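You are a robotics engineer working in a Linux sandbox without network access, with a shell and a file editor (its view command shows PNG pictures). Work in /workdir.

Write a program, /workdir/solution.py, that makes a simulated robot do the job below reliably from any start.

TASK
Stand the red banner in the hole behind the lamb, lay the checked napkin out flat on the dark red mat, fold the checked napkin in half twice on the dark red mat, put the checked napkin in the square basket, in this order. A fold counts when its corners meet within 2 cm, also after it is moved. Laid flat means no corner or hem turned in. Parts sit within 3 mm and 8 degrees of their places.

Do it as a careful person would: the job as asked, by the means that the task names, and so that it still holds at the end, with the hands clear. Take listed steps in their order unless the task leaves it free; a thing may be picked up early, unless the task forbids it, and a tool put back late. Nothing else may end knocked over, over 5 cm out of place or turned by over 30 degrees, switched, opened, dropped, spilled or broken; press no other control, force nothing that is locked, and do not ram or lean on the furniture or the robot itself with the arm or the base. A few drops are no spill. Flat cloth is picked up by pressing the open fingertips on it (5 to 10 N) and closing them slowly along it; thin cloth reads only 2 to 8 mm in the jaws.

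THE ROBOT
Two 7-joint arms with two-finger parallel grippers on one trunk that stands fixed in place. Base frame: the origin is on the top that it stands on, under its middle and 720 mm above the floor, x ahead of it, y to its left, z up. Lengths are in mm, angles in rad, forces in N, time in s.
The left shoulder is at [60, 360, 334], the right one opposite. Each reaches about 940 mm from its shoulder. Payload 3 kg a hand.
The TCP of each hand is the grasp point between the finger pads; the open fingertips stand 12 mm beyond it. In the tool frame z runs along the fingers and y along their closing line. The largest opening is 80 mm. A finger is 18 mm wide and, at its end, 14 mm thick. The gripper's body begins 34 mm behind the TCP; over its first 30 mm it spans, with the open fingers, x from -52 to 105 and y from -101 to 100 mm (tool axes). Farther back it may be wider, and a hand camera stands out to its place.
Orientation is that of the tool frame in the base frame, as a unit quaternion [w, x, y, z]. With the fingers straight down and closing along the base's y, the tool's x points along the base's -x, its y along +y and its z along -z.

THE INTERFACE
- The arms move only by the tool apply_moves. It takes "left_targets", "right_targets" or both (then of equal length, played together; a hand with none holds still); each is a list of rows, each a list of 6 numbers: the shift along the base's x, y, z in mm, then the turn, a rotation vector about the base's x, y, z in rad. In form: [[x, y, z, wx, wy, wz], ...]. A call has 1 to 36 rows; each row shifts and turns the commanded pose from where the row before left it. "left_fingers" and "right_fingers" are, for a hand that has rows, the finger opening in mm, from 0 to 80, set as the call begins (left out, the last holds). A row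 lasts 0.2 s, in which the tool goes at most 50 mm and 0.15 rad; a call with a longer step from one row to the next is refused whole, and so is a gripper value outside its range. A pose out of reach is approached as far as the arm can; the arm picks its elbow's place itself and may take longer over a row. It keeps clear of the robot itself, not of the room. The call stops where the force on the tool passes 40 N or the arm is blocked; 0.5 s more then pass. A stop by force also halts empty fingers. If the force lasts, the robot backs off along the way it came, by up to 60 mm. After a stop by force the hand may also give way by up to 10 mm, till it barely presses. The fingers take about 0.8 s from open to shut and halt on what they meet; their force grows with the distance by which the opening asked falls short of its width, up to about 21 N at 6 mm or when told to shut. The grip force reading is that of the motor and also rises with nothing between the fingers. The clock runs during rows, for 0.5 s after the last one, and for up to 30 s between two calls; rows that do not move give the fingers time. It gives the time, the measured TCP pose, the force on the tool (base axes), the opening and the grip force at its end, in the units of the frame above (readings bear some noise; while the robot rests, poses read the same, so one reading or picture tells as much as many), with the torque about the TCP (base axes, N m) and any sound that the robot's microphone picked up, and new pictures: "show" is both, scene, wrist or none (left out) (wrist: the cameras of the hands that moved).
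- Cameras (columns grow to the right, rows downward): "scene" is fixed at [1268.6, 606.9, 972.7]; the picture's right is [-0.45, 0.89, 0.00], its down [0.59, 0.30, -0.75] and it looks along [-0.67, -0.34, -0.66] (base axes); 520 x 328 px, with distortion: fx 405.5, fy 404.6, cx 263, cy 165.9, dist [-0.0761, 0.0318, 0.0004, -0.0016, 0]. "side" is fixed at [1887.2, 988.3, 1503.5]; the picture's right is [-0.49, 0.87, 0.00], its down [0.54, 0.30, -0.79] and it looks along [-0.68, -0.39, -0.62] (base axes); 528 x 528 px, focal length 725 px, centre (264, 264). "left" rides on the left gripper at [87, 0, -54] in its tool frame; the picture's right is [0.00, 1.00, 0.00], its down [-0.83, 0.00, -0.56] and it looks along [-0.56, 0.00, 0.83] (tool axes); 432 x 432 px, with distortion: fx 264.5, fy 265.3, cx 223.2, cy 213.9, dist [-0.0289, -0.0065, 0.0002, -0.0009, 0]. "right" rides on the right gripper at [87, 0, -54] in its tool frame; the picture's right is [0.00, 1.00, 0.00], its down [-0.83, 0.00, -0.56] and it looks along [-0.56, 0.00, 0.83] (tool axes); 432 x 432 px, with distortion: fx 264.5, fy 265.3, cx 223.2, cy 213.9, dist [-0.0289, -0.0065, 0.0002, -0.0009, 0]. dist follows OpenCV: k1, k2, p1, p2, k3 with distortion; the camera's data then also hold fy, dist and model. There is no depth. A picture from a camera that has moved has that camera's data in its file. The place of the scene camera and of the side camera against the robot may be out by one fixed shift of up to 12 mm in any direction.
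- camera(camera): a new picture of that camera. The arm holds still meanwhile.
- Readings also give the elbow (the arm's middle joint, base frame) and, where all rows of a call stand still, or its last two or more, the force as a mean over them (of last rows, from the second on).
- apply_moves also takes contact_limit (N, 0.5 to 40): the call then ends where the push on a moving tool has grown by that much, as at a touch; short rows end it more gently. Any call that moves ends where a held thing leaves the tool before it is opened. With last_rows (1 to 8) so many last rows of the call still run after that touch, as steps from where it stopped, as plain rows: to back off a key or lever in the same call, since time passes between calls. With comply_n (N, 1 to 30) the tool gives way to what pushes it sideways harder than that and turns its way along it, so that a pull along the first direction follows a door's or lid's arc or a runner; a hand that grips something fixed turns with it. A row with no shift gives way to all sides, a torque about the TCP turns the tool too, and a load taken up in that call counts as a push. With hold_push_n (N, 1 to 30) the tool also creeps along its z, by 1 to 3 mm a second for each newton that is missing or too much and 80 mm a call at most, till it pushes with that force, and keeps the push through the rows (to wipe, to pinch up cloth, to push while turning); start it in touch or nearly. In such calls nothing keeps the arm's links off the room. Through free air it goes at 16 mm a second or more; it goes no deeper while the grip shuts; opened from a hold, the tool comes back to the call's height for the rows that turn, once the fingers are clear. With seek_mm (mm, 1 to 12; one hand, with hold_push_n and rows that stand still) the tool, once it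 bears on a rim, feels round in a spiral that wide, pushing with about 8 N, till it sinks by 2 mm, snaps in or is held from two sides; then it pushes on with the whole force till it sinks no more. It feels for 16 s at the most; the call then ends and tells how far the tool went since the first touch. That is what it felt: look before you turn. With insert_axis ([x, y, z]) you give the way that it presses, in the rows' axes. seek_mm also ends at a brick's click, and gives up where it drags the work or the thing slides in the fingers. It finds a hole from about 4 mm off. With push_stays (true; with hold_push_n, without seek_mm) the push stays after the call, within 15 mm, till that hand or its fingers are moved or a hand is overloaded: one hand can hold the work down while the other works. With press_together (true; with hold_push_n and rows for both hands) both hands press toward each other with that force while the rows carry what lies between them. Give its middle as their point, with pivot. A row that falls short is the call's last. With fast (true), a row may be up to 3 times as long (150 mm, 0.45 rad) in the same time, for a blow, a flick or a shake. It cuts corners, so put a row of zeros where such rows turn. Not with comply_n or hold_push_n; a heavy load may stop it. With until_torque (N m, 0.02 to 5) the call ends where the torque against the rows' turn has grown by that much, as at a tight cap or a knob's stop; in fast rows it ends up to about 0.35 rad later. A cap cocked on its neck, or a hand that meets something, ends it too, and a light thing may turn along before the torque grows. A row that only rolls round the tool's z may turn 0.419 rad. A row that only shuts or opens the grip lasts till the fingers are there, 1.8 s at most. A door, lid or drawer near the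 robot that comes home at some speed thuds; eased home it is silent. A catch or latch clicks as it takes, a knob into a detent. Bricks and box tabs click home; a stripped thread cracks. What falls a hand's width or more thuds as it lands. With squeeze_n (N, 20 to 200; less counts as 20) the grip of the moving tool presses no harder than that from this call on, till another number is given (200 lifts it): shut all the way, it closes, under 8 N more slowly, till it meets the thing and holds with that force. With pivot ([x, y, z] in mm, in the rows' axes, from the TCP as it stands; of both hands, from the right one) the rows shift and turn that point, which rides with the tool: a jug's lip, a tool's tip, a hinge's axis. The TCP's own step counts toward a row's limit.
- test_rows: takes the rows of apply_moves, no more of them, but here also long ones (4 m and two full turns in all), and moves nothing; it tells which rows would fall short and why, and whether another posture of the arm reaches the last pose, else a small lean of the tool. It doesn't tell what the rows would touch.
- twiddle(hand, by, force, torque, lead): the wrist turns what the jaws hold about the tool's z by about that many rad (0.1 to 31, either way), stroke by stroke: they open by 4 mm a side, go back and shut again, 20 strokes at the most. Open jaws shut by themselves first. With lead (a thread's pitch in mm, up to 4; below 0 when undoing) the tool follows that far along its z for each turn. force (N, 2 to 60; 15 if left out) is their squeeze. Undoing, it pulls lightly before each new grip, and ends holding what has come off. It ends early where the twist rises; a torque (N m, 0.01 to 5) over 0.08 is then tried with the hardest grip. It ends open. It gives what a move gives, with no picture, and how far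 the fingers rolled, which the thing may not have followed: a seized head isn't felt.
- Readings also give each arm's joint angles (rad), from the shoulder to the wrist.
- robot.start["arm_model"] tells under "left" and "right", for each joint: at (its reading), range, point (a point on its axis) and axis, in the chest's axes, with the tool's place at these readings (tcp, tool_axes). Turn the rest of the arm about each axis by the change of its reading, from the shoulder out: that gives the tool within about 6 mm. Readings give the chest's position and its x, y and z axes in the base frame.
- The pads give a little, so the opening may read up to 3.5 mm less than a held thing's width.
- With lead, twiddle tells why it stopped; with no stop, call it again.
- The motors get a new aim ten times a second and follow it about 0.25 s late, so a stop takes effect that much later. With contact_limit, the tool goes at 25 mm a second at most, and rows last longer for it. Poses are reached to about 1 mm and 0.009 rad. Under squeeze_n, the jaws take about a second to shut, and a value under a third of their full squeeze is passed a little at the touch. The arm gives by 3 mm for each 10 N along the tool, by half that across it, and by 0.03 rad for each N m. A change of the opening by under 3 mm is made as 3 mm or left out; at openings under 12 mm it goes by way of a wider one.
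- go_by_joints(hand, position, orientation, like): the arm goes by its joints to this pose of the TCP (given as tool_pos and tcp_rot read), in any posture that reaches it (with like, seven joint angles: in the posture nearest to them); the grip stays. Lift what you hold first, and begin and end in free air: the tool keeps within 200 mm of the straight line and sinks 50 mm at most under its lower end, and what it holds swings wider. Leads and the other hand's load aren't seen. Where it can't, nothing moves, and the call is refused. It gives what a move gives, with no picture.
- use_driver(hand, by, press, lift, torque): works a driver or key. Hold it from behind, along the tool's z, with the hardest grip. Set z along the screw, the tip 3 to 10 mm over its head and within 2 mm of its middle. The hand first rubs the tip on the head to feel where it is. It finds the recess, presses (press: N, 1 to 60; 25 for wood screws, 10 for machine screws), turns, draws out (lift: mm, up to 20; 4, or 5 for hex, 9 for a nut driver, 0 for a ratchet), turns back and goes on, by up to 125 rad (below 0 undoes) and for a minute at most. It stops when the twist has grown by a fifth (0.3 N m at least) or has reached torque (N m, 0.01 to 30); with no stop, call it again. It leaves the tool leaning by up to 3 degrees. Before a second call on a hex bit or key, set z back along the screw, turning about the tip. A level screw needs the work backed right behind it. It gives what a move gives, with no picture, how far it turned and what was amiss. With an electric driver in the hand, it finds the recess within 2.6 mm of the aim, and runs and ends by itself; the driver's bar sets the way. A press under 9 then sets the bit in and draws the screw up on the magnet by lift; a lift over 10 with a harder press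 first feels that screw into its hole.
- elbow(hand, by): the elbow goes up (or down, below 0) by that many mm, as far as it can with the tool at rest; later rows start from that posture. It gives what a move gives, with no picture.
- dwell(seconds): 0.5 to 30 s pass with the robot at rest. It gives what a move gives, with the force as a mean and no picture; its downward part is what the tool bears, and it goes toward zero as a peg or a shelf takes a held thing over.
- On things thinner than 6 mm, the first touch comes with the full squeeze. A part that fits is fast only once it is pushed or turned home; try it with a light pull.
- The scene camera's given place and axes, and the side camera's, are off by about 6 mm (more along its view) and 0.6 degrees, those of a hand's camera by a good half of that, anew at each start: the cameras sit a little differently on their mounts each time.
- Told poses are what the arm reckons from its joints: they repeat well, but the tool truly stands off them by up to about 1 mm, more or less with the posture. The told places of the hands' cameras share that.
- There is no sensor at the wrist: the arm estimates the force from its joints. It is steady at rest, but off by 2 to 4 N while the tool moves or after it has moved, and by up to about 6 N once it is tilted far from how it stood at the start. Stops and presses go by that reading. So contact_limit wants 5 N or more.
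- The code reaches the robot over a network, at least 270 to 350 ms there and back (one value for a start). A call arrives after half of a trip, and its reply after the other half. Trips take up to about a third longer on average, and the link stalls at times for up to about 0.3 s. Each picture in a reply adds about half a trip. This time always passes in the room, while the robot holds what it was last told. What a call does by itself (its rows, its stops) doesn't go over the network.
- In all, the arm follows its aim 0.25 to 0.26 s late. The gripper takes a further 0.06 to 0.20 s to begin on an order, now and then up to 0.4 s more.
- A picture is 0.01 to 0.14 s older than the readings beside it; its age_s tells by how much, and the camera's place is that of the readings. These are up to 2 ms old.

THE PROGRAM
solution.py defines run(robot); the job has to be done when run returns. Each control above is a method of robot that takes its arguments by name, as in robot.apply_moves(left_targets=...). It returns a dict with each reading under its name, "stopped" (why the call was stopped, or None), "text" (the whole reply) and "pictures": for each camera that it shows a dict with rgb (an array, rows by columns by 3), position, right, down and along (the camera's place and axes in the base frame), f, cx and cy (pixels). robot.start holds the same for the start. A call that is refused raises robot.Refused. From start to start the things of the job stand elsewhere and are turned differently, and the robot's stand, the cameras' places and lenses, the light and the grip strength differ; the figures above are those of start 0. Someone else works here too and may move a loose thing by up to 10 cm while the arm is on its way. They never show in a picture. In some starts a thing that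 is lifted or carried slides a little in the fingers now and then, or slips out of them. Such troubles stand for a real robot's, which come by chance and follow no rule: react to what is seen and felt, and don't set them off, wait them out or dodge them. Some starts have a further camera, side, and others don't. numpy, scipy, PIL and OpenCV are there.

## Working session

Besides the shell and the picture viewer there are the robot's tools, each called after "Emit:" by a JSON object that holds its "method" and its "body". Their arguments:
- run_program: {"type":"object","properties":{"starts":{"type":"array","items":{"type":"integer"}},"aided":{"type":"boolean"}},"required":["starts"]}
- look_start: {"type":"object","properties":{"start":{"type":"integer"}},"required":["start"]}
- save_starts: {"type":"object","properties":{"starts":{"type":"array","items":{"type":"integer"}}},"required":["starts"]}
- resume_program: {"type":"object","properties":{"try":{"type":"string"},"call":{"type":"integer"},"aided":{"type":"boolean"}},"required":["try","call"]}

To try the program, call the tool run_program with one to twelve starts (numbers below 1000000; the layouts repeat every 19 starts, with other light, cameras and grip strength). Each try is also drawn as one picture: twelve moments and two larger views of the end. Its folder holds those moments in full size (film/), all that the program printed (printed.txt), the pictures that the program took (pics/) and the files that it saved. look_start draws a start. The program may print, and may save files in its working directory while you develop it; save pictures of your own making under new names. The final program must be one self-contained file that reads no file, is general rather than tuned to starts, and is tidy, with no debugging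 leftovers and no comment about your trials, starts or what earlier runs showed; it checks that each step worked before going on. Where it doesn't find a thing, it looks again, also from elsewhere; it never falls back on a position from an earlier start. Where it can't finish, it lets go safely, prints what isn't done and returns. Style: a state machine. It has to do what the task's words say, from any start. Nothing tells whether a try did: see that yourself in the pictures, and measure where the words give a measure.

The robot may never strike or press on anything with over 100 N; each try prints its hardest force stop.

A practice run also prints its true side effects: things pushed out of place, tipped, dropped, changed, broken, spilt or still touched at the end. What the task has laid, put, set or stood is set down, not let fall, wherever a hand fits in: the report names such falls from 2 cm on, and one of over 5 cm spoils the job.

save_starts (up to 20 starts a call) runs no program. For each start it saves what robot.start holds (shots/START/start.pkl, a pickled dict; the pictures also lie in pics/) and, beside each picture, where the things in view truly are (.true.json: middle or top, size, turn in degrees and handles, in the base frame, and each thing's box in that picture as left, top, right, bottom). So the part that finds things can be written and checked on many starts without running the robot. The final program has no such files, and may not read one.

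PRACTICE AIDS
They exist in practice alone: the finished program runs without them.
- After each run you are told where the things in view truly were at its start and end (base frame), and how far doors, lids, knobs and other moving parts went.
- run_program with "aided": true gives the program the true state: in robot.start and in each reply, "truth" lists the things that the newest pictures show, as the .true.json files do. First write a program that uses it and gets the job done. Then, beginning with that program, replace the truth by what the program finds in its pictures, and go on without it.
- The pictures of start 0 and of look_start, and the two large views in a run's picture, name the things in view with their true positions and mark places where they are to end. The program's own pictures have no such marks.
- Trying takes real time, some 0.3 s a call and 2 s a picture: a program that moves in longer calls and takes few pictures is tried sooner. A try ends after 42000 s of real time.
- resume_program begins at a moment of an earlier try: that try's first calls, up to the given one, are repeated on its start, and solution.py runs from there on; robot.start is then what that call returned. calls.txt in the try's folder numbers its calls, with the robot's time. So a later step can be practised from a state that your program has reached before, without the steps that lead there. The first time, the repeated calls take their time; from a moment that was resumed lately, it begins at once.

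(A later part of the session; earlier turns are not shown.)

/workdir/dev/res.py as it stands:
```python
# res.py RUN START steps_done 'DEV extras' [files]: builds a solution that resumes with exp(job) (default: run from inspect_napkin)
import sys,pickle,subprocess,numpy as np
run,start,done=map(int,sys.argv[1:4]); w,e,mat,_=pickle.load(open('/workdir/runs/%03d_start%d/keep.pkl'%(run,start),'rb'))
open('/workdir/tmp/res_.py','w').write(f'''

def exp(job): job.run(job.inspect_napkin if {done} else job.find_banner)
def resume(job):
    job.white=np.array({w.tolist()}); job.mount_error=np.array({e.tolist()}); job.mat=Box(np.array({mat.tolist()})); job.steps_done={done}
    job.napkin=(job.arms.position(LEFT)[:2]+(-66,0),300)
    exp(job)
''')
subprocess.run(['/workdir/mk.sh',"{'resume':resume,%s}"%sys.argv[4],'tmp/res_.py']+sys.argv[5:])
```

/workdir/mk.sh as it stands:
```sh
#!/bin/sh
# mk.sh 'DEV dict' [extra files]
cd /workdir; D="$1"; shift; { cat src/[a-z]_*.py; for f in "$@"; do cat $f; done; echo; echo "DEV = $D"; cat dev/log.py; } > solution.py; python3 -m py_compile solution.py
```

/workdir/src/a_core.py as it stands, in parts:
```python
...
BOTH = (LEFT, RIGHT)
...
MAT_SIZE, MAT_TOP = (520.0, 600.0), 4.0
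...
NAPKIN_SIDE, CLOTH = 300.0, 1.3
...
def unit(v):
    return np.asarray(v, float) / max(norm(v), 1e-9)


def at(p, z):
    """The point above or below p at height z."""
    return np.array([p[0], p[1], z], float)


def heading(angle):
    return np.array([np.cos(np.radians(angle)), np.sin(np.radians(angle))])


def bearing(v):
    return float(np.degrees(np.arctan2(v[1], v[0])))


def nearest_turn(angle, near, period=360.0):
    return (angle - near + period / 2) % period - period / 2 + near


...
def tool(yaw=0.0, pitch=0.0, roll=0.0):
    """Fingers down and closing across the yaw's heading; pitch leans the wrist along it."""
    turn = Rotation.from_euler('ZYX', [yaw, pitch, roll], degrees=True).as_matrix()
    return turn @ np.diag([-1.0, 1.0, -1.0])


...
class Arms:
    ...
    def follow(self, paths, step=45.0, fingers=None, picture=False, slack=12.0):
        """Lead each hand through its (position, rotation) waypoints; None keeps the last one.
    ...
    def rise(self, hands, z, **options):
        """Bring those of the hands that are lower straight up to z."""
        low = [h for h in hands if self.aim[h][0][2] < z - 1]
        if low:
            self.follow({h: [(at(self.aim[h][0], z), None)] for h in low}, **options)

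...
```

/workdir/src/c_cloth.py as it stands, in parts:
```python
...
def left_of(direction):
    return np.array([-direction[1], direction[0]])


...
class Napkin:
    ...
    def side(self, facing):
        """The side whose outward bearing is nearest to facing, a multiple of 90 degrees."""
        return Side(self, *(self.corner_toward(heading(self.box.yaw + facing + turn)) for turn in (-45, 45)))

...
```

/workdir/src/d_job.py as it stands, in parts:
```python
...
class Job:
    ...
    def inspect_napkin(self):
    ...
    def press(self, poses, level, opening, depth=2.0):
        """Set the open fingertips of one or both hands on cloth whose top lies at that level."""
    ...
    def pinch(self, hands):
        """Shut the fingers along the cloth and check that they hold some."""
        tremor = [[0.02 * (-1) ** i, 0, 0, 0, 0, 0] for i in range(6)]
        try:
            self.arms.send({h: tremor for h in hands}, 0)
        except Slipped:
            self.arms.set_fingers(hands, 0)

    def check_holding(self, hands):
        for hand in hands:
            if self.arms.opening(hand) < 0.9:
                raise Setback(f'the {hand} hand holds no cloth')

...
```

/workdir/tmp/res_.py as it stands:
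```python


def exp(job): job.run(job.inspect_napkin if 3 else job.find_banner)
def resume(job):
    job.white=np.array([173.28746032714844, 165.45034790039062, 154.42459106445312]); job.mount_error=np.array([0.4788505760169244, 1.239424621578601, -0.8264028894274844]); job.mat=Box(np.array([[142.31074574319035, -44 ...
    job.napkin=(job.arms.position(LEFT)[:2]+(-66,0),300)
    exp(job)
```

```bash
cd /workdir && cat src/b_vision.py && cat dev/x1.py && cat dev/x2.py && cat dev/st.py && cat dev/k.py && cat dev/lg.sh && cat dev/pp.py
```

```text
# ---------------------------------------------------------------- pictures

class View:
    """A picture of the left hand's camera with its geometry; the table's grey has colour 1, 1, 1."""

    def __init__(self, reply, white, mount_error):
        picture = reply['pictures'][LEFT]
        w, x, y, z = reply['left_tcp_rot']
        self.tool_rotation = Rotation.from_quat([x, y, z, w]).as_matrix()
        self.tool_position = np.array(reply['left_tool_pos'], float)
        self.origin = np.array(picture['position'], float) + self.tool_rotation @ mount_error
        self.axes = np.array([picture['right'], picture['down'], picture['along']], float)
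        self.focal = picture['f']
        self.lens = np.array([[self.focal, 0, picture['cx']],
                              [0, picture.get('fy') or self.focal, picture['cy']], [0, 0, 1.0]])
        dist = picture.get('dist')
        self.dist = np.zeros(5) if dist is None else np.array(dist, float)
        self.rgb = cv2.GaussianBlur((np.asarray(picture['rgb']) / white).astype(np.float32), (0, 0), 0.6)
        self.clear = self._past_fingers(reply['left_gripper_width'])

    def _past_fingers(self, opening):
        """The pixels that the hand itself does not hide."""
        clear = np.ones(self.rgb.shape[:2], np.uint8)
        half = opening / 2 - 4
        tips = np.array([[11.0, -half, 13.0], [11.0, half, 13.0]]) @ self.tool_rotation.T
        (left, row), (right, _) = self.pixel(self.tool_position + tips).astype(int)
        clear[row:, :left] = clear[row:, right:] = clear[row + 115:] = 0
        return clear

    def pixel(self, points):
        local = (np.asarray(points, float) - self.origin) @ self.axes.T
        depth = np.maximum(local[..., 2], 1e-3)
        x, y = np.clip(local[..., 0] / depth, -3, 3), np.clip(local[..., 1] / depth, -3, 3)
        k1, k2, p1, p2, k3 = self.dist
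        r2 = np.minimum(x * x + y * y, 2.0)
        gain = 1 + r2 * (k1 + r2 * (k2 + r2 * k3))
        bent = np.stack([x * gain + 2 * p1 * x * y + p2 * (r2 + 2 * x * x),
                         y * gain + 2 * p2 * x * y + p1 * (r2 + 2 * y * y)], -1)
        return bent * np.diag(self.lens)[:2] + self.lens[:2, 2]

    def ray(self, pixels):
        pixels = np.asarray(pixels, float)
        flat = cv2.undistortPoints(pixels.reshape(-1, 1, 2), self.lens, self.dist).reshape(-1, 2)
        rays = np.c_[flat, np.ones(len(flat))] @ self.axes
        return (rays / np.linalg.norm(rays, axis=1, keepdims=True)).reshape(pixels.shape[:-1] + (3,))

    def on_level(self, pixels, z):
        rays = self.ray(pixels)
        return self.origin + rays * (z - self.origin[2]) / np.minimum(rays[..., 2:], -1e-3)

    def scale(self, point):
        """Pixels per mm at a point."""
        return self.focal / max((point - self.origin) @ self.axes[2], 1.0)

    def sample(self, grid):
        """The colours at a grid of points, and which of the points are in clear view."""
        u, v = np.moveaxis(self.pixel(grid).astype(np.float32), -1, 0)
        return (cv2.remap(self.rgb, u, v, cv2.INTER_LINEAR),
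                cv2.remap(self.clear, u, v, cv2.INTER_NEAREST) > 0)


class Plan:
    """A square of a view, redrawn from straight above at the level of its centre."""

    def __init__(self, view, centre, half, cell=1.0):
        self.low, self.cell = np.asarray(centre[:2], float) - half, cell
        ticks = np.arange(0, 2 * half, cell)
        x, y = np.meshgrid(ticks + self.low[0], ticks + self.low[1])
        self.rgb, self.seen = view.sample(np.dstack([x, y, np.full_like(x, centre[2])]))

    def disc(self, diameter):
        size = int(diameter / self.cell) | 1
        return cv2.getStructuringElement(cv2.MORPH_ELLIPSE, (size, size))

    def closed(self, mask, diameter):
        return cv2.morphologyEx(mask.astype(np.uint8), cv2.MORPH_CLOSE, self.disc(diameter)) > 0

    def opened(self, mask, diameter):
        return cv2.morphologyEx(mask.astype(np.uint8), cv2.MORPH_OPEN, self.disc(diameter)) > 0

    def within(self, polygon):
        mask = np.zeros(self.seen.shape, np.uint8)
        return cv2.fillPoly(mask, [np.round((polygon - self.low) / self.cell).astype(np.int32)], 1) > 0

    def outlines(self, mask):
        """The outlines of a mask's patches in the base frame, anticlockwise, the largest first."""
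        found = cv2.findContours(mask.astype(np.uint8), cv2.RETR_EXTERNAL, cv2.CHAIN_APPROX_NONE)[0]
        found = sorted(found, key=cv2.contourArea, reverse=True)
        return [c[::-1, 0] * self.cell + self.low for c in found]


class Box:
    """The smallest rectangle round an outline; size[0] runs along yaw, which lies near the base's x."""

    def __init__(self, outline):
        self.yaw = nearest_turn(cv2.minAreaRect(outline.astype(np.float32))[2], 0, 90)
        self.axes = np.array([heading(self.yaw), heading(self.yaw + 90)])
        local = outline @ self.axes.T
        self.size = local.max(0) - local.min(0)
        self.centre = (local.max(0) + local.min(0)) / 2 @ self.axes

    def corners(self, margin=0.0):
        signs = np.array([[-1, -1], [1, -1], [1, 1], [-1, 1]])
        return self.centre + signs * (self.size / 2 + margin) @ self.axes

    def holds(self, points, margin=0.0):
        return bool((np.abs((points - self.centre) @ self.axes.T) <= self.size / 2 + margin).all())


def area(outline):
    return cv2.contourArea(outline.astype(np.float32))


def channels(rgb):
    return np.moveaxis(rgb, -1, 0)


def is_red(rgb):
    r, g, b = channels(rgb)
    return (g < 0.55 * r) & (b < 0.6 * r) & (r > 0.12)


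def is_green(rgb):
    r, g, b = channels(rgb)
    return (g > 1.25 * r) & (g > 1.5 * b) & (g > r + 0.06)


def is_yellow(rgb, dimmest=0.5):
    r, g, b = channels(rgb)
    return (g > 0.52 * r) & (g < r) & (b < 0.36 * g) & (r > dimmest)


def is_wood(rgb):
    r, g, b = channels(rgb)
    return (g > 0.55 * r) & (g < 0.92 * r) & (b < 0.7 * r) & (r > 0.5)


def is_brown(rgb):
    r, g, b = channels(rgb)
    return (g > 0.5 * r) & (g < 0.87 * r) & (b < 0.78 * r) & (r < 0.75)


def is_blue(rgb):
    r, _, b = channels(rgb)
    return b > 1.2 * r + 0.04


def patches(mask, least):
    """The pixels (column, row) of each connected patch of a mask, the largest first."""
    labels, _ = ndimage.label(mask)
    found = []
    for number, (rows, columns) in enumerate(ndimage.find_objects(labels), 1):
        pixels = np.argwhere(labels[rows, columns] == number)[:, ::-1] + (columns.start, rows.start)
        if len(pixels) >= least:
            found.append(pixels)
    return sorted(found, key=len, reverse=True)


def triangulate(sightings):
    """The point nearest to the rays of some (view, pixel) pairs, and by how much they miss it."""
    across = [(np.eye(3) - np.outer(v.ray(p), v.ray(p)), v.origin) for v, p in sightings]
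    point = np.linalg.lstsq(sum(m for m, _ in across), sum(m @ o for m, o in across), rcond=None)[0]
    return point, max(norm(m @ (point - o)) for m, o in across)


def table_colour(view):
    """The colour of the grey table under the camera, or None."""
    plan = Plan(view, at(view.origin, 0), 260, 4)
    colours = plan.rgb[plan.seen]
    colours = colours[(colours.min(1) > 0.55 * colours.max(1)) & (colours.min(1) > 45)]
    if len(colours) < 500:
        return None
    return np.median(colours / colours[:, 1:2], 0) * np.percentile(colours[:, 1], 60)


def find_mount_error(view):
    """How far the camera sits from its told place, from the open black pads seen against the mat."""
    r, g, _ = channels(view.rgb)
    redness = r - g
    dark = (redness < 0.5 * np.median(redness[view.clear > 0])) & (g < 0.42)
    dark[:int(view.lens[1, 2]) + 40] = False
    pads = patches(ndimage.binary_opening(dark, np.ones((5, 5))), 1200)
    if len(pads) != 2:
        return None
    first, second = view.ray(sorted((p.mean(0) for p in pads), key=lambda p: p[0])) @ view.tool_rotation
    far = np.linalg.lstsq(np.c_[-first, second], [0, PADS_APART, 0], rcond=None)[0]
    camera = (view.origin - view.tool_position) @ view.tool_rotation
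    error = PADS_IN_TOOL - camera - (first * far[0] + second * far[1]) / 2
    return error if norm(error) < 18 else None


def find_mat(view):
    """The box round as much of the mat as the view shows, or None."""
    plan = Plan(view, at(view.origin, MAT_TOP), 480, 2)
    outlines = plan.outlines(plan.opened(is_red(plan.rgb) & plan.seen, 24))
    if not outlines or area(outlines[0]) < 22000:
        return None
    return Box(outlines[0])


def find_basket(view):
    plan = Plan(view, at(view.origin, BASKET_RIM), 440, 2)
    wood = plan.closed(plan.opened(is_wood(plan.rgb) & plan.seen, 4), 22)
    for outline in plan.outlines(plan.opened(ndimage.binary_fill_holes(wood), 50)):
        box = Box(outline)
        if np.abs(box.size - BASKET_SIDE).max() < 30:
            return box
    return None


def find_hole(view):
    """The mouth of the hole, a black disc in the lamb's green base, or None."""
    green = is_green(view.rgb)
    brightness = view.rgb[..., 1]
    dark = brightness < 0.45 * ndimage.grey_closing(brightness, 19)
    rows, columns = np.indices(green.shape)
    for pixels in patches(dark & (view.clear > 0), 8):
        centre = pixels.mean(0)
        radius = HOLE_RADIUS * view.scale(view.on_level(centre, HOLE_TOP))
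        if not 0.3 < len(pixels) / (np.pi * radius ** 2) < 1.8:
            continue
        for _ in range(3):
            distance = np.hypot(columns - centre[0], rows - centre[1])
            ring = (distance > radius + 1.5) & (distance < radius + 3)
            weight = np.clip(0.8 - brightness / max(np.median(brightness[ring]), 0.01), 1e-6, 0.6)
            centre = np.array(ndimage.center_of_mass(weight * (distance < radius + 2.5))[::-1])
        if green[ring].mean() > 0.65 and dark[ring].mean() < 0.05:
            return view.on_level(centre, HOLE_TOP)
    return None


def find_lamb(view):
    """Roughly where the lamb's green base is, or None."""
    plan = Plan(view, at(view.origin, HOLE_TOP), 440, 2)
    for outline in plan.outlines(plan.closed(is_green(plan.rgb) & plan.seen, 30)):
        box = Box(outline)
        if area(outline) > 700 and box.size.max() < 150 and box.size.min() < 85:
            return box.centre
    return None


def find_block(view):
    """Roughly where the dark block is that the banner first stands in, or None."""
    plan = Plan(view, at(view.origin, BLOCK_TOP), 440, 2)
    solid = plan.opened(plan.closed(plan.opened(is_brown(plan.rgb) & plan.seen, 10), 16), 26)
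    for outline in plan.outlines(solid):
        box = Box(outline)
        if area(outline) > 1300 and box.size.max() < 95:
            return box.centre
    return None


def yellow_spots(view, near, z, reach):
    """The small yellow patches that would lie within reach of a place if they were at height z."""
    spots = []
    for pixels in patches(is_yellow(view.rgb) & (view.clear > 0), 12):
        place = view.on_level(pixels.mean(0), z)
        if np.ptp(pixels, axis=0).max() / view.scale(place) < 34 and norm(place[:2] - near[:2]) < reach:
            spots.append(pixels.mean(0))
    return spots


def find_ball(views, near):
    """The ball on top of an upright banner that stands at about a given place, or None."""
    sightings = [(view, pixel) for view in views for pixel in yellow_spots(view, near, BALL_HEIGHT, 35)]
    fits = [triangulate(pair) for pair in combinations(sightings, 2) if pair[0][0] is not pair[1][0]]
    fits = [(miss + 0.3 * abs(point[2] - BALL_HEIGHT), point) for point, miss in fits]
    miss, point = min(fits, key=lambda fit: fit[0], default=(np.inf, None))
    return point if miss < 3.5 else None


def find_flag(views, ball):
    """The bearing of an upright banner's flag, from the yellow cross on it, or None."""
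    offsets = [(view.on_level(pixel, CROSS_HEIGHT) - ball)[:2]
               for view in views for pixel in yellow_spots(view, ball, CROSS_HEIGHT, CROSS_OUT + 7)
               if norm(pixel - view.pixel(ball)) > 1.5 * BALL_RADIUS * view.scale(ball)]
    offsets = [offset for offset in offsets if norm(offset) > CROSS_OUT - 7]
    return bearing(np.mean(offsets, 0)) if offsets else None


def find_held_ball(view):
    """The pixel of the ball of a banner between the fingers, or None."""
    yellow = is_yellow(view.rgb, dimmest=0.15)
    yellow[:int(view.pixel(view.tool_position)[1]) - 40] = False
    depth = ndimage.distance_transform_edt(ndimage.binary_fill_holes(yellow))
    if depth.max() < 12:
        return None
    return np.argwhere(depth > depth.max() - 1.5).mean(0)[::-1]


def find_foot(view):
    """The pixel of the middle of a held pole's foot, seen against the lamb's base, or None."""
    r, g, b = channels(view.rgb)
    wood = np.minimum(r, 1.4 * g) - b
    column, row = view.pixel(view.tool_position + view.tool_rotation @ [9, 0, 16]).astype(int)
    strip = np.zeros(wood.shape, bool)
    strip[:row, column - 26:column + 27] = True
    poles = [p for p in patches(strip & (wood > 0.3), 300) if p[:, 1].max() > row - 25]
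    if not poles:
        return None
    top = poles[0][:, 1].min()
    middle = int(round(poles[0][poles[0][:, 1] < top + 8, 0].mean()))
    if top < 8:
        return None
    across = wood[top + 4:top + 9, middle - 9:middle + 10].mean(0)
    weight = np.clip(across / across.max() - 0.35, 0, 0.3)
    along = wood[top - 6:top + 7, middle - 1:middle + 2].mean(1)
    behind, level = along[:3].mean(), along[-3:].mean()
    if level < behind + 0.15 or weight[0] + weight[-1] > 0.2:
        return None
    end = top + 6.5 - np.clip((along - behind) / (level - behind) * 2 - 0.5, 0, 1).sum()
    radius = POLE_RADIUS * view.scale(view.tool_position - (POLE_LENGTH - GRIP_BELOW_BALL) * UP)
    return np.array([middle + weight @ np.arange(-9, 10) / weight.sum(), end + radius])


def find_held_pole(view):
    """The foot and the upward axis of a pole that runs through the TCP, or None."""
    ball_pixel, foot_pixel = find_held_ball(view), find_foot(view)
    if ball_pixel is None or foot_pixel is None:
        return None
    to_ball, to_foot = view.ray([ball_pixel, foot_pixel])
    axis = UP
    for _ in range(8):
        ball = to_ball * np.linalg.lstsq(np.c_[to_ball, -axis], view.tool_position - view.origin, rcond=None)[0][0]
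        along = ball @ to_foot
        foot = to_foot * (along + np.sqrt(max(POLE_LENGTH ** 2 - ball @ ball + along ** 2, 0)))
        axis = unit(ball - foot)
    return view.origin + foot, axis

def tow(path, head, trail=60, step=15):
    from scipy.interpolate import splprep, splev
    P=np.array(path,float); run=np.r_[0,np.cumsum(np.linalg.norm(np.diff(P,axis=0),axis=1))]
    pts=np.stack([np.interp(np.arange(step,run[-1]+step,step),run,c) for c in P.T],1)
    tail=P[0]-trail*heading(head); out=[]
    for p in pts:
        head=nearest_turn(bearing(p-tail),head); tail=p-trail*heading(head); out.append((p,head))
    return out
def exp(job):
    arms=job.arms; STATE[0]='x'; opening=48
    job.inspect_napkin(); STATE[0]='x'
    crease = job.napkin.side(0)
    place, _ = crease.grip(crease.length / 2 + 10, 30, 36 - opening / 2)
    inward = left_of(crease.along)
    job.press({LEFT: (place, tool(bearing(crease.along) - 180))}, 7, opening, depth=0.5)
    arms.close_along({LEFT: at(inward*24,0)},opening); job.pinch([LEFT])
    p0=arms.aim[LEFT][0][:2]
    T=tow([p0,p0+(40,5),(630,-50),(650,20),(655,330),(645,395),(610,420),(500,420)],bearing(-inward))
    n=len(T)//4+1
    for i in range(0,len(T),n):
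        arms.follow({LEFT:[(at(p,26),tool(h-90)) for p,h in T[i:i+n]]},step=16,picture=True)
    arms.follow({LEFT:[((492,420,52),tool(90)),((430,420,52),None)]},step=10,picture=True)
    arms.follow({LEFT:[((370,420,45),tool(90,0,5))]},step=10,picture=True)
    arms.follow({LEFT:[((305,420,32),tool(90,0,14))]},step=8,picture=True)
    arms.set_fingers([LEFT],24)
    job.basket=Box(np.array([[251,303],[471,303],[471,523],[251,523.]])); job.check_basket()

def exp(job):
    arms=job.arms; STATE[0]='x'
    for p,r in (((505,420,88),0),((450,420,88),0),((410,420,75),0),((370,420,58),5),((340,420,45),10),((305,420,34),14)):
        arms.follow({LEFT:[(p,tool(90,0,r))]},step=10,picture=True)
    arms.set_fingers([LEFT],24)
    arms.follow({LEFT:[((300,420,90),tool(90,0,20)),((400,420,200),tool(90))]},step=15)
    job.basket=Box(np.array([[251,303],[471,303],[471,523],[251,523.]])); job.check_basket()
from k import *
def planim(v,c,half=190,cell=1.25,t=None,q=None):
    p=Plan(v,at(c,5),half,cell); im=u8(p.rgb)
    n=q and thing(q,'checked napkin')
    if n:
        for i,P in enumerate(n['own_corners']): cv2.circle(im,tuple(int(x) for x in (np.array(P[:2])-p.low)/cell),3,[(0,255,0),(0,255,255),(255,0,255),(255,255,0)][i],1)
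    im=np.ascontiguousarray(im.transpose(1,0,2)[::-1,::-1])
    if t is not None: cv2.putText(im,str(t),(3,14),0,0.5,(0,255,255),1)
    return im
if __name__=='__main__':
    run=int(sys.argv[1]); rows=[]
    for s in [int(a) for a in sys.argv[2:]] or starts(run):
        k=K(run,s); ims=[]
        for i,(n,st,q) in enumerate(k.keep):
            if st in ('inspect_napkin','check_basket') and (i+1==len(k.keep) or k.keep[i+1][1]!=st):
                v=View(q,k.white,k.err); t=thing(q,'checked napkin'); N=find_napkin(v,k.mat,5); c=N.box.centre if N else v.origin
                if not ims and c[1]>k.mat.centre[1]+380 and st!='check_basket': continue
                ims.append(planim(v,c,t='%d #%d'%(s,n),q=q))
        if ims: rows.append(hcat(ims[:6]))
    cv2.imwrite('/workdir/tmp/m.png',vcat(rows))
import pickle,glob,sys
for f in sorted(glob.glob('/workdir/src/[a-z]_*.py')): exec(open(f).read())
np.set_printoptions(precision=1,suppress=True,linewidth=200)
class K:
    def __init__(s,run,start):
        s.white,s.err,mat,s.keep=pickle.load(open('/workdir/runs/%03d_start%d/keep.pkl'%(run,start),'rb')); s.mat=None if mat is None else Box(mat)
    def reps(s,state): return [q for n,st,q in s.keep if st==state and 'left' in q['pictures']]
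    def views(s,state): return [View(q,s.white,s.err) for q in s.reps(state)]
    def call(s,c): return [View(q,s.white,s.err) for n,st,q in s.keep if n==c][0]
def starts(run): return sorted(int(f.split('start')[1].split('/')[0]) for f in glob.glob('/workdir/runs/%03d_*/keep.pkl'%run))
def thing(q,name):
    for t in q.get('truth',[]):
        if t['name']==name and 'centre' in t: return t
def hcat(ims):
    H=max(i.shape[0] for i in ims); return np.hstack([cv2.copyMakeBorder(i,0,H-i.shape[0],0,4,0) for i in ims])
def vcat(ims):
    W=max(i.shape[1] for i in ims); return np.vstack([cv2.copyMakeBorder(i,0,4,0,W-i.shape[1],0) for i in ims])
def u8(rgb,t=None):
    im=np.ascontiguousarray(np.clip(rgb*160,0,255).astype(np.uint8)[...,::-1])
    if t is not None: cv2.putText(im,str(t),(3,14),0,0.5,(0,255,255),1)
    return im
def sheet(ims,cols,k=1,out='/workdir/tmp/m.png'):
    im=vcat([hcat(ims[i:i+cols]) for i in range(0,len(ims),cols)]); cv2.imwrite(out,cv2.resize(im,None,fx=k,fy=k,interpolation=cv2.INTER_AREA if k<1 else cv2.INTER_CUBIC))
#!/bin/sh
# lg.sh RUN_startS [tail]
grep -v "dark red\|easter\|lamb\|square bas\|block" /workdir/runs/$1/log.txt | sed 's/d01,23,03,12,02,13=//; s/ corners.*//' | cut -c1-150 | tail -${2:-40}
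# pp.py RUN START state [cols] [scale]: all left pictures of a state
from k import *
k=K(int(sys.argv[1]),int(sys.argv[2])); sts=sys.argv[3].split(',')
sheet([u8(View(q,k.white,k.err).rgb,n) for n,st,q in k.keep if (st in sts or str(n) in sts) and 'left' in q['pictures']],int((sys.argv+[4])[4]),float(sys.argv[5]) if len(sys.argv)>5 else .75)
```

```bash
cd /workdir && python3 dev/st.py 31 && ls runs | tail -20 && sed -n 25,45p runs/031_start113/calls.txt | cut -c1-150
```

```text
030_start101
030_start102
030_start103
030_start104
030_start105
030_start106
030_start107
030_start108
030_start109
030_start110
030_start111
031_start101
031_start102
031_start109
031_start110
031_start112
031_start113
032_start113
033_start113
034_start113
25 76.0 s apply_moves
26 77.6 s apply_moves
27 83.8 s apply_moves
28 85.2 s apply_moves
29 88.8 s apply_moves
30 92.3 s apply_moves
31 95.5 s apply_moves
32 99.5 s apply_moves
33 101.8 s apply_moves
34 105.0 s apply_moves
35 106.5 s apply_moves
36 110.7 s apply_moves
37 116.3 s apply_moves
38 119.5 s apply_moves
39 121.0 s apply_moves
40 124.0 s apply_moves
41 127.1 s apply_moves
42 129.7 s apply_moves
43 132.9 s apply_moves
44 136.4 s apply_moves
45 140.4 s apply_moves
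```

View /workdir/tmp/m.png

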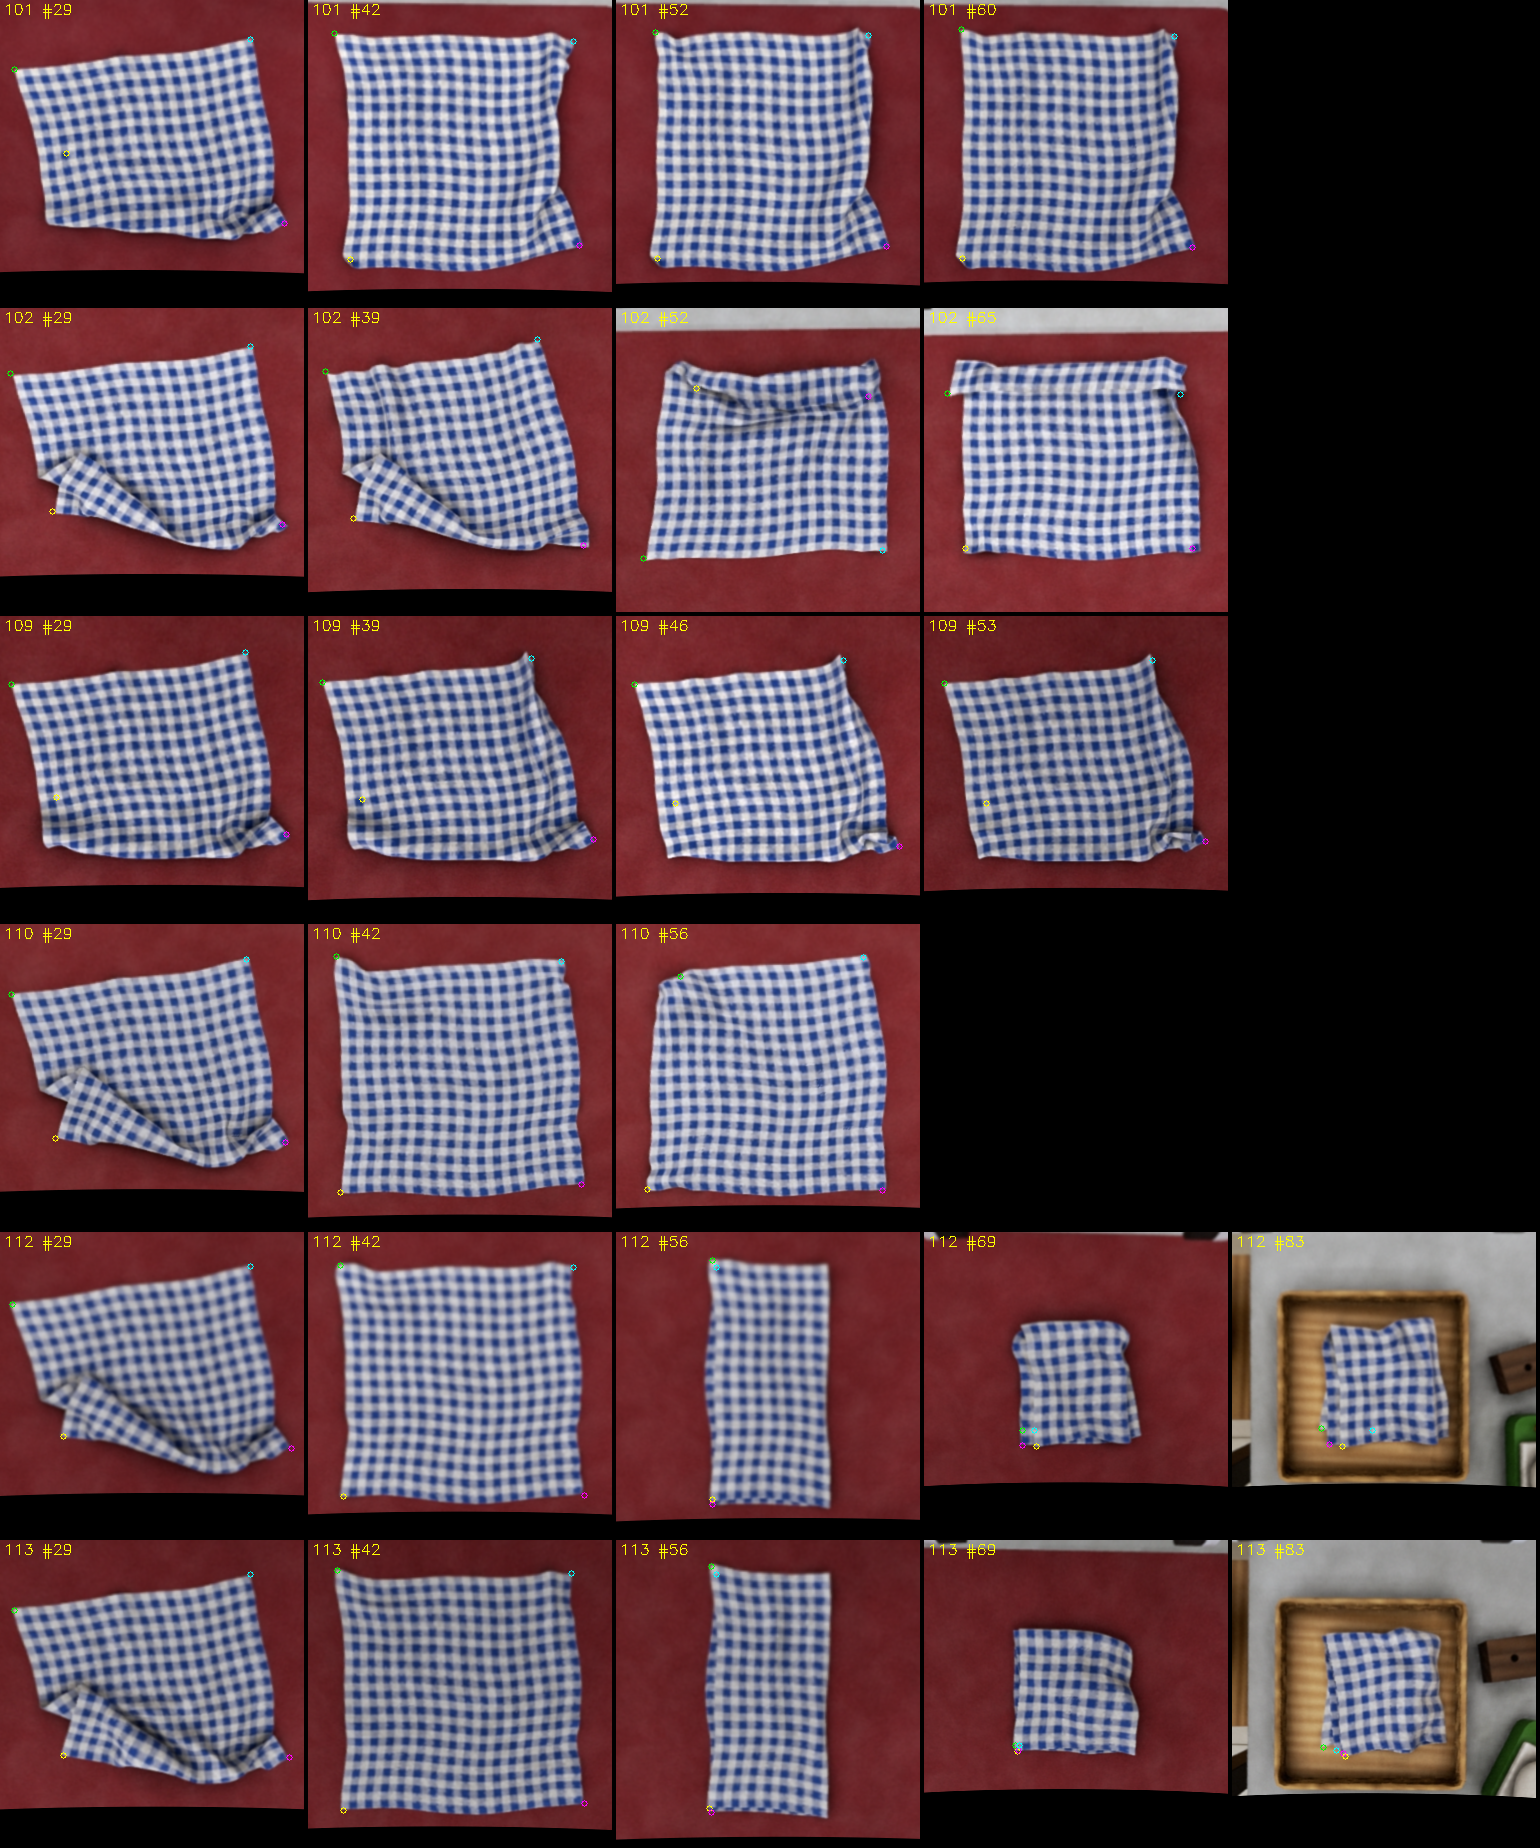

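```bash
cd /workdir && dev/lg.sh 031_start109 200 | sed -n '/#29/,/#53/p' | cut -c1-140; python3 dev/pp.py 31 109 spread_napkin 3 1
```

```text
  #29 t89 l [546.6, -104.5, 326.4] F[0, -1, -1] w79.9 
      nap 558,62,5 417,6,5 371,-282,12 599,-231,5 top32 open0.77 [152, 234, 296, 292, 392, 299]
   seen share 0.747 box [250. 316.] sides [(297, 7, 92), (205, 9, 76), (305, 22, 97), (237, 15, 56)]
== spread_napkin after call 29
  #30 t92 l [548.4, 32.3, 200.1] F[0, -1, 1] w36.0 
  #31 t95 r [578.3, -208.1, 199.5] F[-1, 0, 1] w35.6 
  #32 t99 l [548.6, 32.5, 17.6] F[1, 0, 4] w36.0 | r [579.3, -208.7, 17.8] F[-3, 0, 9] w35.6 
      nap 558,62,4 417,6,5 371,-282,12 600,-231,4 top32 open0.77 [152, 235, 296, 292, 392, 299]
  #33 t101 l [551.3, 15.2, 17.6] F[0, 0, 5] w36.0 | r [577.9, -193.0, 17.8] F[-1, -2, 7] w35.3 
  #34 t108 l [551.6, 14.6, 17.7] F[1, 0, 4] w0.0 | r [577.2, -191.2, 18.0] F[0, 0, 7] w1.8 
  #35 t110 l [550.6, 15.4, 59.4] F[1, -2, 0] w0.0 | r [576.2, -191.7, 59.6] F[0, 1, 0] w1.8 
  #36 t111 l [550.6, 15.4, 59.6] F[1, -2, 0] w50.4 | r [576.3, -191.7, 59.4] F[0, 1, 0] w50.0 
  #37 t113 l [550.7, 15.8, 199.7] F[0, -2, -2] w50.4 | r [576.3, -191.7, 199.8] F[0, 1, 1] w50.0 
== inspect_napkin after call 37
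  #38 t116 r [478.7, -480.0, 299.7] F[0, 0, 2] w50.0 
  #39 t118 l [519.9, -114.5, 284.0] F[0, -1, 0] w79.9 
      nap 567,54,5 421,4,5 370,-284,8 597,-207,5 top33 open0.75 [154, 240, 263, 292, 391, 275]
   seen share 0.722 box [257. 306.] sides [(262, 11, 74), (208, 10, 74), (309, 20, 108), (254, 12, 68)]
== spread_napkin after call 39
  #40 t122 l [365.0, -9.5, 199.5] F[1, -1, -1] w35.6 
  #41 t124 r [369.2, -259.7, 199.2] F[0, 0, 0] w36.0 
  #42 t128 l [365.8, -10.0, 18.2] F[0, -2, 1] w35.6 | r [370.7, -259.2, 18.3] F[0, 0, 5] w36.0 stopped in row 16 (right hand): the force on 
      nap 568,54,5 419,2,5 370,-280,4 597,-207,5 top31 open0.75 [158, 238, 263, 286, 388, 275]
  #43 t130 l [365.9, -9.8, 18.0] F[1, -2, 0] w49.7 | r [370.8, -259.5, 18.2] F[0, 0, 6] w49.7 
  #44 t132 l [365.2, -9.7, 199.7] F[0, -1, -1] w49.7 | r [370.5, -259.8, 199.3] F[1, 0, 1] w50.0 
== inspect_napkin after call 44
  #45 t134 r [479.7, -480.5, 299.5] F[-1, 1, 1] w50.0 
  #46 t137 l [525.7, -117.5, 280.2] F[-2, 0, -1] w79.6 
      nap 568,54,5 419,3,5 365,-277,5 597,-207,5 top32 open0.75 [157, 242, 263, 285, 388, 275]
   seen share 0.717 box [260. 290.] sides [(262, 11, 72), (221, 6, 74), (286, 15, 107), (249, 12, 52)]
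== spread_napkin after call 46
  #47 t140 l [361.2, -16.7, 200.0] F[1, -1, 0] w36.4 
  #48 t143 r [371.9, -254.7, 199.2] F[1, -1, 2] w36.0 
  #49 t147 l [361.6, -17.3, 18.1] F[0, -1, 2] w36.4 | r [372.4, -253.9, 19.0] F[-1, 1, 2] w36.0 stopped in row 16 (right hand): the force on
      nap 568,54,5 417,1,5 373,-275,5 597,-207,5 top32 open0.74 [160, 234, 263, 279, 382, 275]
  #50 t153 l [361.5, -17.3, 18.3] F[-1, -2, 0] w50.4 | r [373.3, -253.6, 18.8] F[1, 0, 2] w50.0 
  #51 t155 l [360.9, -17.2, 200.2] F[0, -1, -2] w50.4 | r [372.8, -254.1, 199.0] F[0, 1, 1] w50.0 
== inspect_napkin after call 51
  #52 t158 r [480.3, -480.0, 299.3] F[1, 2, 1] w50.0 
  #53 t161 l [528.9, -112.4, 271.5] F[0, 0, -1] w79.9 
```

View /workdir/tmp/m.png

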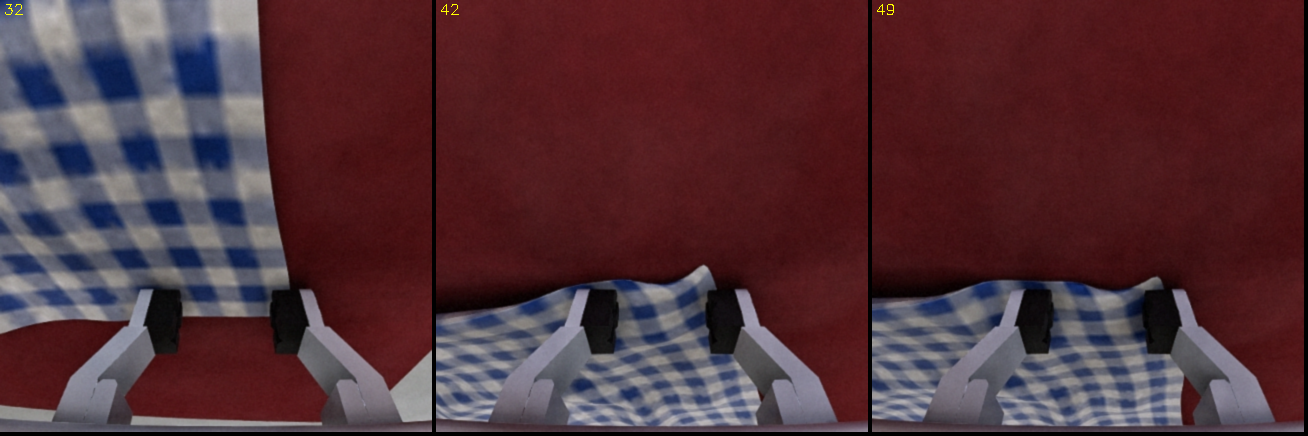

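```bash
cd /workdir && grep -h "stopped" runs/031_*/log.txt | cut -c1-260; for s in 112 113; do dev/lg.sh 031_start$s 200 | sed -n '/== fold_again/,/== inspect/p' | cut -c1-120 | grep -v nap; done
cat > dev/x3.py <<'EOF'

def ogrip(nap, index, span, inset):
    a, b = nap.outline[np.array([index - span // 2, index + span // 2]) % len(nap.outline)]
    return (a + b) / 2 + inset * left_of(unit(b - a)), unit(b - a)
def spread(job, facing=0, w=60, lap=12, pics=True):
    arms=job.arms; nap=job.napkin; STATE[0]='x'
    hem=nap.side(facing)
    grips=[ogrip(nap,hem.first.index-lap-w//2+2,w,12), ogrip(nap,hem.second.index+lap+w//2-2,w,12)]
    if (grips[1][0]-grips[0][0])@heading(-45)<0: grips.reverse()
    turn=bearing(grips[1][0]-grips[0][0])
    job.press({h:(p,tool(nearest_turn(bearing(d)+90,turn+o,180))) for h,o,(p,d) in zip(BOTH,(0,180),grips)},MAT_TOP+CLOTH,w,2.5)
    job.pinch(BOTH); arms.rise(BOTH,60,step=15,picture=pics); job.check_holding(BOTH)
    turn=90*round(turn/90); half=NAPKIN_SIDE/2-13; out=heading(facing); c=np.array([460,-50.])
    def lead(W,**o):
        arms.follow({h:[(at(c+a*out+s*half*heading(turn),z),tool(turn+90+90*s)) for a,z in W] for h,s in zip(BOTH,(-1,1))},**o)
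    lead([(-30,200),(-170,290),(-170,290)],step=25,picture=pics)
    lead([(-170,255),(-125,210),(30,75),(95,38)],step=20,picture=pics)
    lead([(83,24),(81,20),(81,16.3),(81,16.3)],step=[4,2,.8,1],picture=pics)
    lead([(95,16.3)],step=4,picture=pics)
    for i in range(1,5): lead([(95+7*i,16.3)]*2,fingers=13*i,picture=pics and i in(2,4))
    lead([(123,80)],step=15)
    job.napkin=(c,425)
def exp(job):
    job.inspect_napkin(); spread(job); job.inspect_napkin()
EOF
python3 dev/res.py 31 109 1 "" dev/x3.py
```

```text
  #15 t47 l [313.7, 434.6, 117.6] F[1, 0, 0] w8.0 stopped in row 29 (left hand): the force on the tool changed by as much as was asked; the commanded pose now lies on the row's line, as far along as the tool got
  #48 t158 l [600.4, 56.7, 54.3] F[-1, -2, -1] w0.0 | r [596.5, -152.7, 54.9] F[2, -2, -2] w2.1 stopped in row 3 (left hand): the held thing left the tool; the commanded pose is now the measured one
  #56 t181 l [353.3, 75.0, 19.1] F[2, 0, -2] w36.3 | r [591.2, 69.7, 17.9] F[0, -1, 2] w36.3 stopped in row 1 (left hand): the force on the tool passed its limit at 55 N (the readings are from after the stop); the commanded pose is now the measured one
  #15 t46 l [317.7, 192.2, 118.5] F[1, 0, 1] w8.0 stopped in row 28 (left hand): the force on the tool changed by as much as was asked; the commanded pose now lies on the row's line, as far along as the tool got
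  #15 t46 l [292.8, 233.0, 119.9] F[0, 1, 2] w7.9 stopped in row 27 (left hand): the force on the tool changed by as much as was asked; the commanded pose now lies on the row's line, as far along as the tool got
  #42 t128 l [365.8, -10.0, 18.2] F[0, -2, 1] w35.6 | r [370.7, -259.2, 18.3] F[0, 0, 5] w36.0 stopped in row 16 (right hand): the force on the tool passed its limit at 50 N (the readings are from after the stop); the commanded pose is now the measured one
  #49 t147 l [361.6, -17.3, 18.1] F[0, -1, 2] w36.4 | r [372.4, -253.9, 19.0] F[-1, 1, 2] w36.0 stopped in row 16 (right hand): the force on the tool passed its limit at 77 N (the readings are from after the stop); the commanded pose is now the measured one
  #15 t46 l [329.5, 225.5, 117.3] F[0, 3, 0] w8.1 stopped in row 28 (left hand): the force on the tool changed by as much as was asked; the commanded pose now lies on the row's line, as far along as the tool got
  #15 t46 l [313.3, 217.9, 116.5] F[0, -2, 1] w8.0 stopped in row 30 (left hand): the force on the tool changed by as much as was asked; the commanded pose now lies on the row's line, as far along as the tool got
  #15 t45 l [312.1, 204.1, 117.7] F[1, 0, 1] w8.0 stopped in row 30 (left hand): the force on the tool changed by as much as was asked; the commanded pose now lies on the row's line, as far along as the tool got
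== fold_again after call 56
  #57 t176 l [454.2, -43.3, 201.5] F[0, 0, 0] w56.0 
  #58 t180 r [448.5, -163.8, 202.3] F[-1, -1, 0] w55.9 
  #59 t184 l [454.2, -43.4, 19.6] F[-1, 0, 3] w56.0 | r [448.7, -163.7, 20.3] F[-1, 0, 0] w55.9 
  #60 t192 l [454.5, -43.6, 19.8] F[-1, -1, 4] w3.5 | r [448.8, -163.2, 21.1] F[-1, 1, 2] w7.8 
  #61 t194 l [454.5, -42.9, 61.0] F[-2, -1, -1] w3.1 | r [448.4, -163.8, 62.8] F[0, 0, -2] w2.0 
  #62 t196 l [453.5, -43.5, 176.2] F[-1, 0, -2] w3.1 | r [449.1, -164.2, 177.9] F[-1, -1, -2] w2.0 
  #63 t198 l [380.1, -45.3, 176.1] F[0, -1, -1] w3.1 | r [379.1, -165.8, 177.2] F[1, 0, -1] w2.0 
  #64 t203 l [549.5, -44.8, 29.2] F[-2, -2, 0] w3.2 | r [548.0, -165.9, 31.1] F[-3, 0, 4] w2.0 
  #65 t204 l [549.5, -45.2, 29.0] F[-2, -2, 0] w40.0 | r [549.0, -166.4, 30.2] F[-1, -1, 0] w40.0 
  #66 t207 l [579.3, -44.9, 81.6] F[0, -1, -1] w40.0 | r [578.4, -165.9, 83.2] F[-1, 0, -1] w40.0 
  #67 t208 l [579.2, -5.8, 201.7] F[-1, -1, 0] w40.0 | r [578.1, -206.5, 203.8] F[-1, -1, -1] w40.0 
== fold_again after call 56
  #57 t178 l [461.7, -41.5, 200.9] F[-1, -3, 1] w56.0 
  #58 t182 r [450.4, -163.8, 202.4] F[2, 0, -2] w56.0 
  #59 t186 l [461.7, -41.9, 20.0] F[-1, -1, 3] w56.0 | r [450.5, -163.8, 20.5] F[1, 0, -3] w56.0 
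  #60 t193 l [461.5, -41.9, 20.0] F[-4, -1, 5] w4.8 | r [450.6, -163.7, 20.8] F[1, 1, -2] w2.0 
  #61 t195 l [461.4, -41.9, 60.6] F[-1, 0, 1] w4.5 | r [450.2, -163.7, 62.3] F[1, 2, -3] w2.0 
  #62 t197 l [461.4, -41.4, 175.7] F[1, -1, 1] w4.5 | r [450.7, -164.1, 177.5] F[-2, 2, -3] w2.0 
  #63 t199 l [381.7, -43.0, 175.9] F[0, -1, 0] w4.5 | r [379.1, -165.2, 177.9] F[2, 2, -2] w2.0 
  #64 t204 l [551.6, -43.0, 28.7] F[-2, -1, 1] w4.8 | r [548.8, -165.1, 30.6] F[-1, 1, -2] w2.0 
  #65 t206 l [551.4, -43.1, 28.6] F[-2, -1, 1] w39.8 | r [548.7, -165.1, 30.5] F[-1, 0, -2] w40.0 
  #66 t208 l [581.1, -42.9, 82.1] F[-2, -2, 0] w39.8 | r [578.3, -165.5, 83.4] F[1, 1, -3] w40.0 
  #67 t210 l [581.0, -3.1, 201.6] F[-1, -1, 0] w39.8 | r [578.5, -205.5, 203.6] F[1, 2, -2] w40.0 
```

Emit:
{"method": "resume_program", "body": {"try": "031_start109", "call": 29, "aided": true}}

```text
start 109: the program ran to its end; ended at 148 s after 19 calls; force stops 0; side effects: none; picture: runs/035_start109/film.png
truly, at the start (base frame, mm): plaster lamb middle [251.0, 217.0, 40.0], turned -159.0 degrees; easter banner middle [406.0, 202.0, 73.0], turned -100.0 degrees; checked napkin middle [599.0, 322.0, 11.0], its own corners [[504.0, 440.0, 1.0], [507.0, 224.0, 1.0], [690.0, 192.0, 1.0], [683.0, 427.0, 1.0]], 48% lying open; dark red mat top [420.0, -154.0, 4.0], turned -91.0 degrees; square basket top [361.0, 413.0, 5.0], turned -90.0 degrees; dark red mat middle [420.0, -154.0, 2.0], turned -91.0 degrees; square basket middle [361.0, 413.0, 15.0], turned -90.0 degrees; banner block middle [411.0, 229.0, 12.0], turned -100.0 degrees; white egg middle [546.0, 742.0, 71.0], turned 0.0 degrees
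truly, at the end (base frame, mm): plaster lamb middle [251.0, 217.0, 40.0], turned -159.0 degrees; easter banner middle [315.0, 219.0, 71.0], turned -33.0 degrees; checked napkin middle [478.0, -59.0, 6.0], its own corners [[617.0, 103.0, 5.0], [324.0, 78.0, 12.0], [352.0, -222.0, 5.0], [621.0, -192.0, 5.0]], 96% lying open; dark red mat top [420.0, -154.0, 4.0], turned -91.0 degrees; square basket top [361.0, 413.0, 5.0], turned -90.0 degrees; small t-shirt middle [369.0, -584.0, 52.0], its own corners (two of the hem, then the upper outer ends) [[479.0, -559.0, 55.0], [476.0, -634.0, 49.0], [397.0, -651.0, 51.0], [400.0, -521.0, 52.0]], the middle of its top edge [480.0, -582.0, 51.0], 29% lying open; folded t-shirt middle [376.0, -582.0, 31.0], turned -89.0 degrees; folded t-shirt middle [387.0, -589.0, 10.0], turned -91.0 degrees; dark red mat middle [420.0, -154.0, 2.0], turned -91.0 degrees; banner block middle [410.0, 229.0, 12.0], turned -100.0 degrees
[0.77] [0.96] t=147 real 173
```

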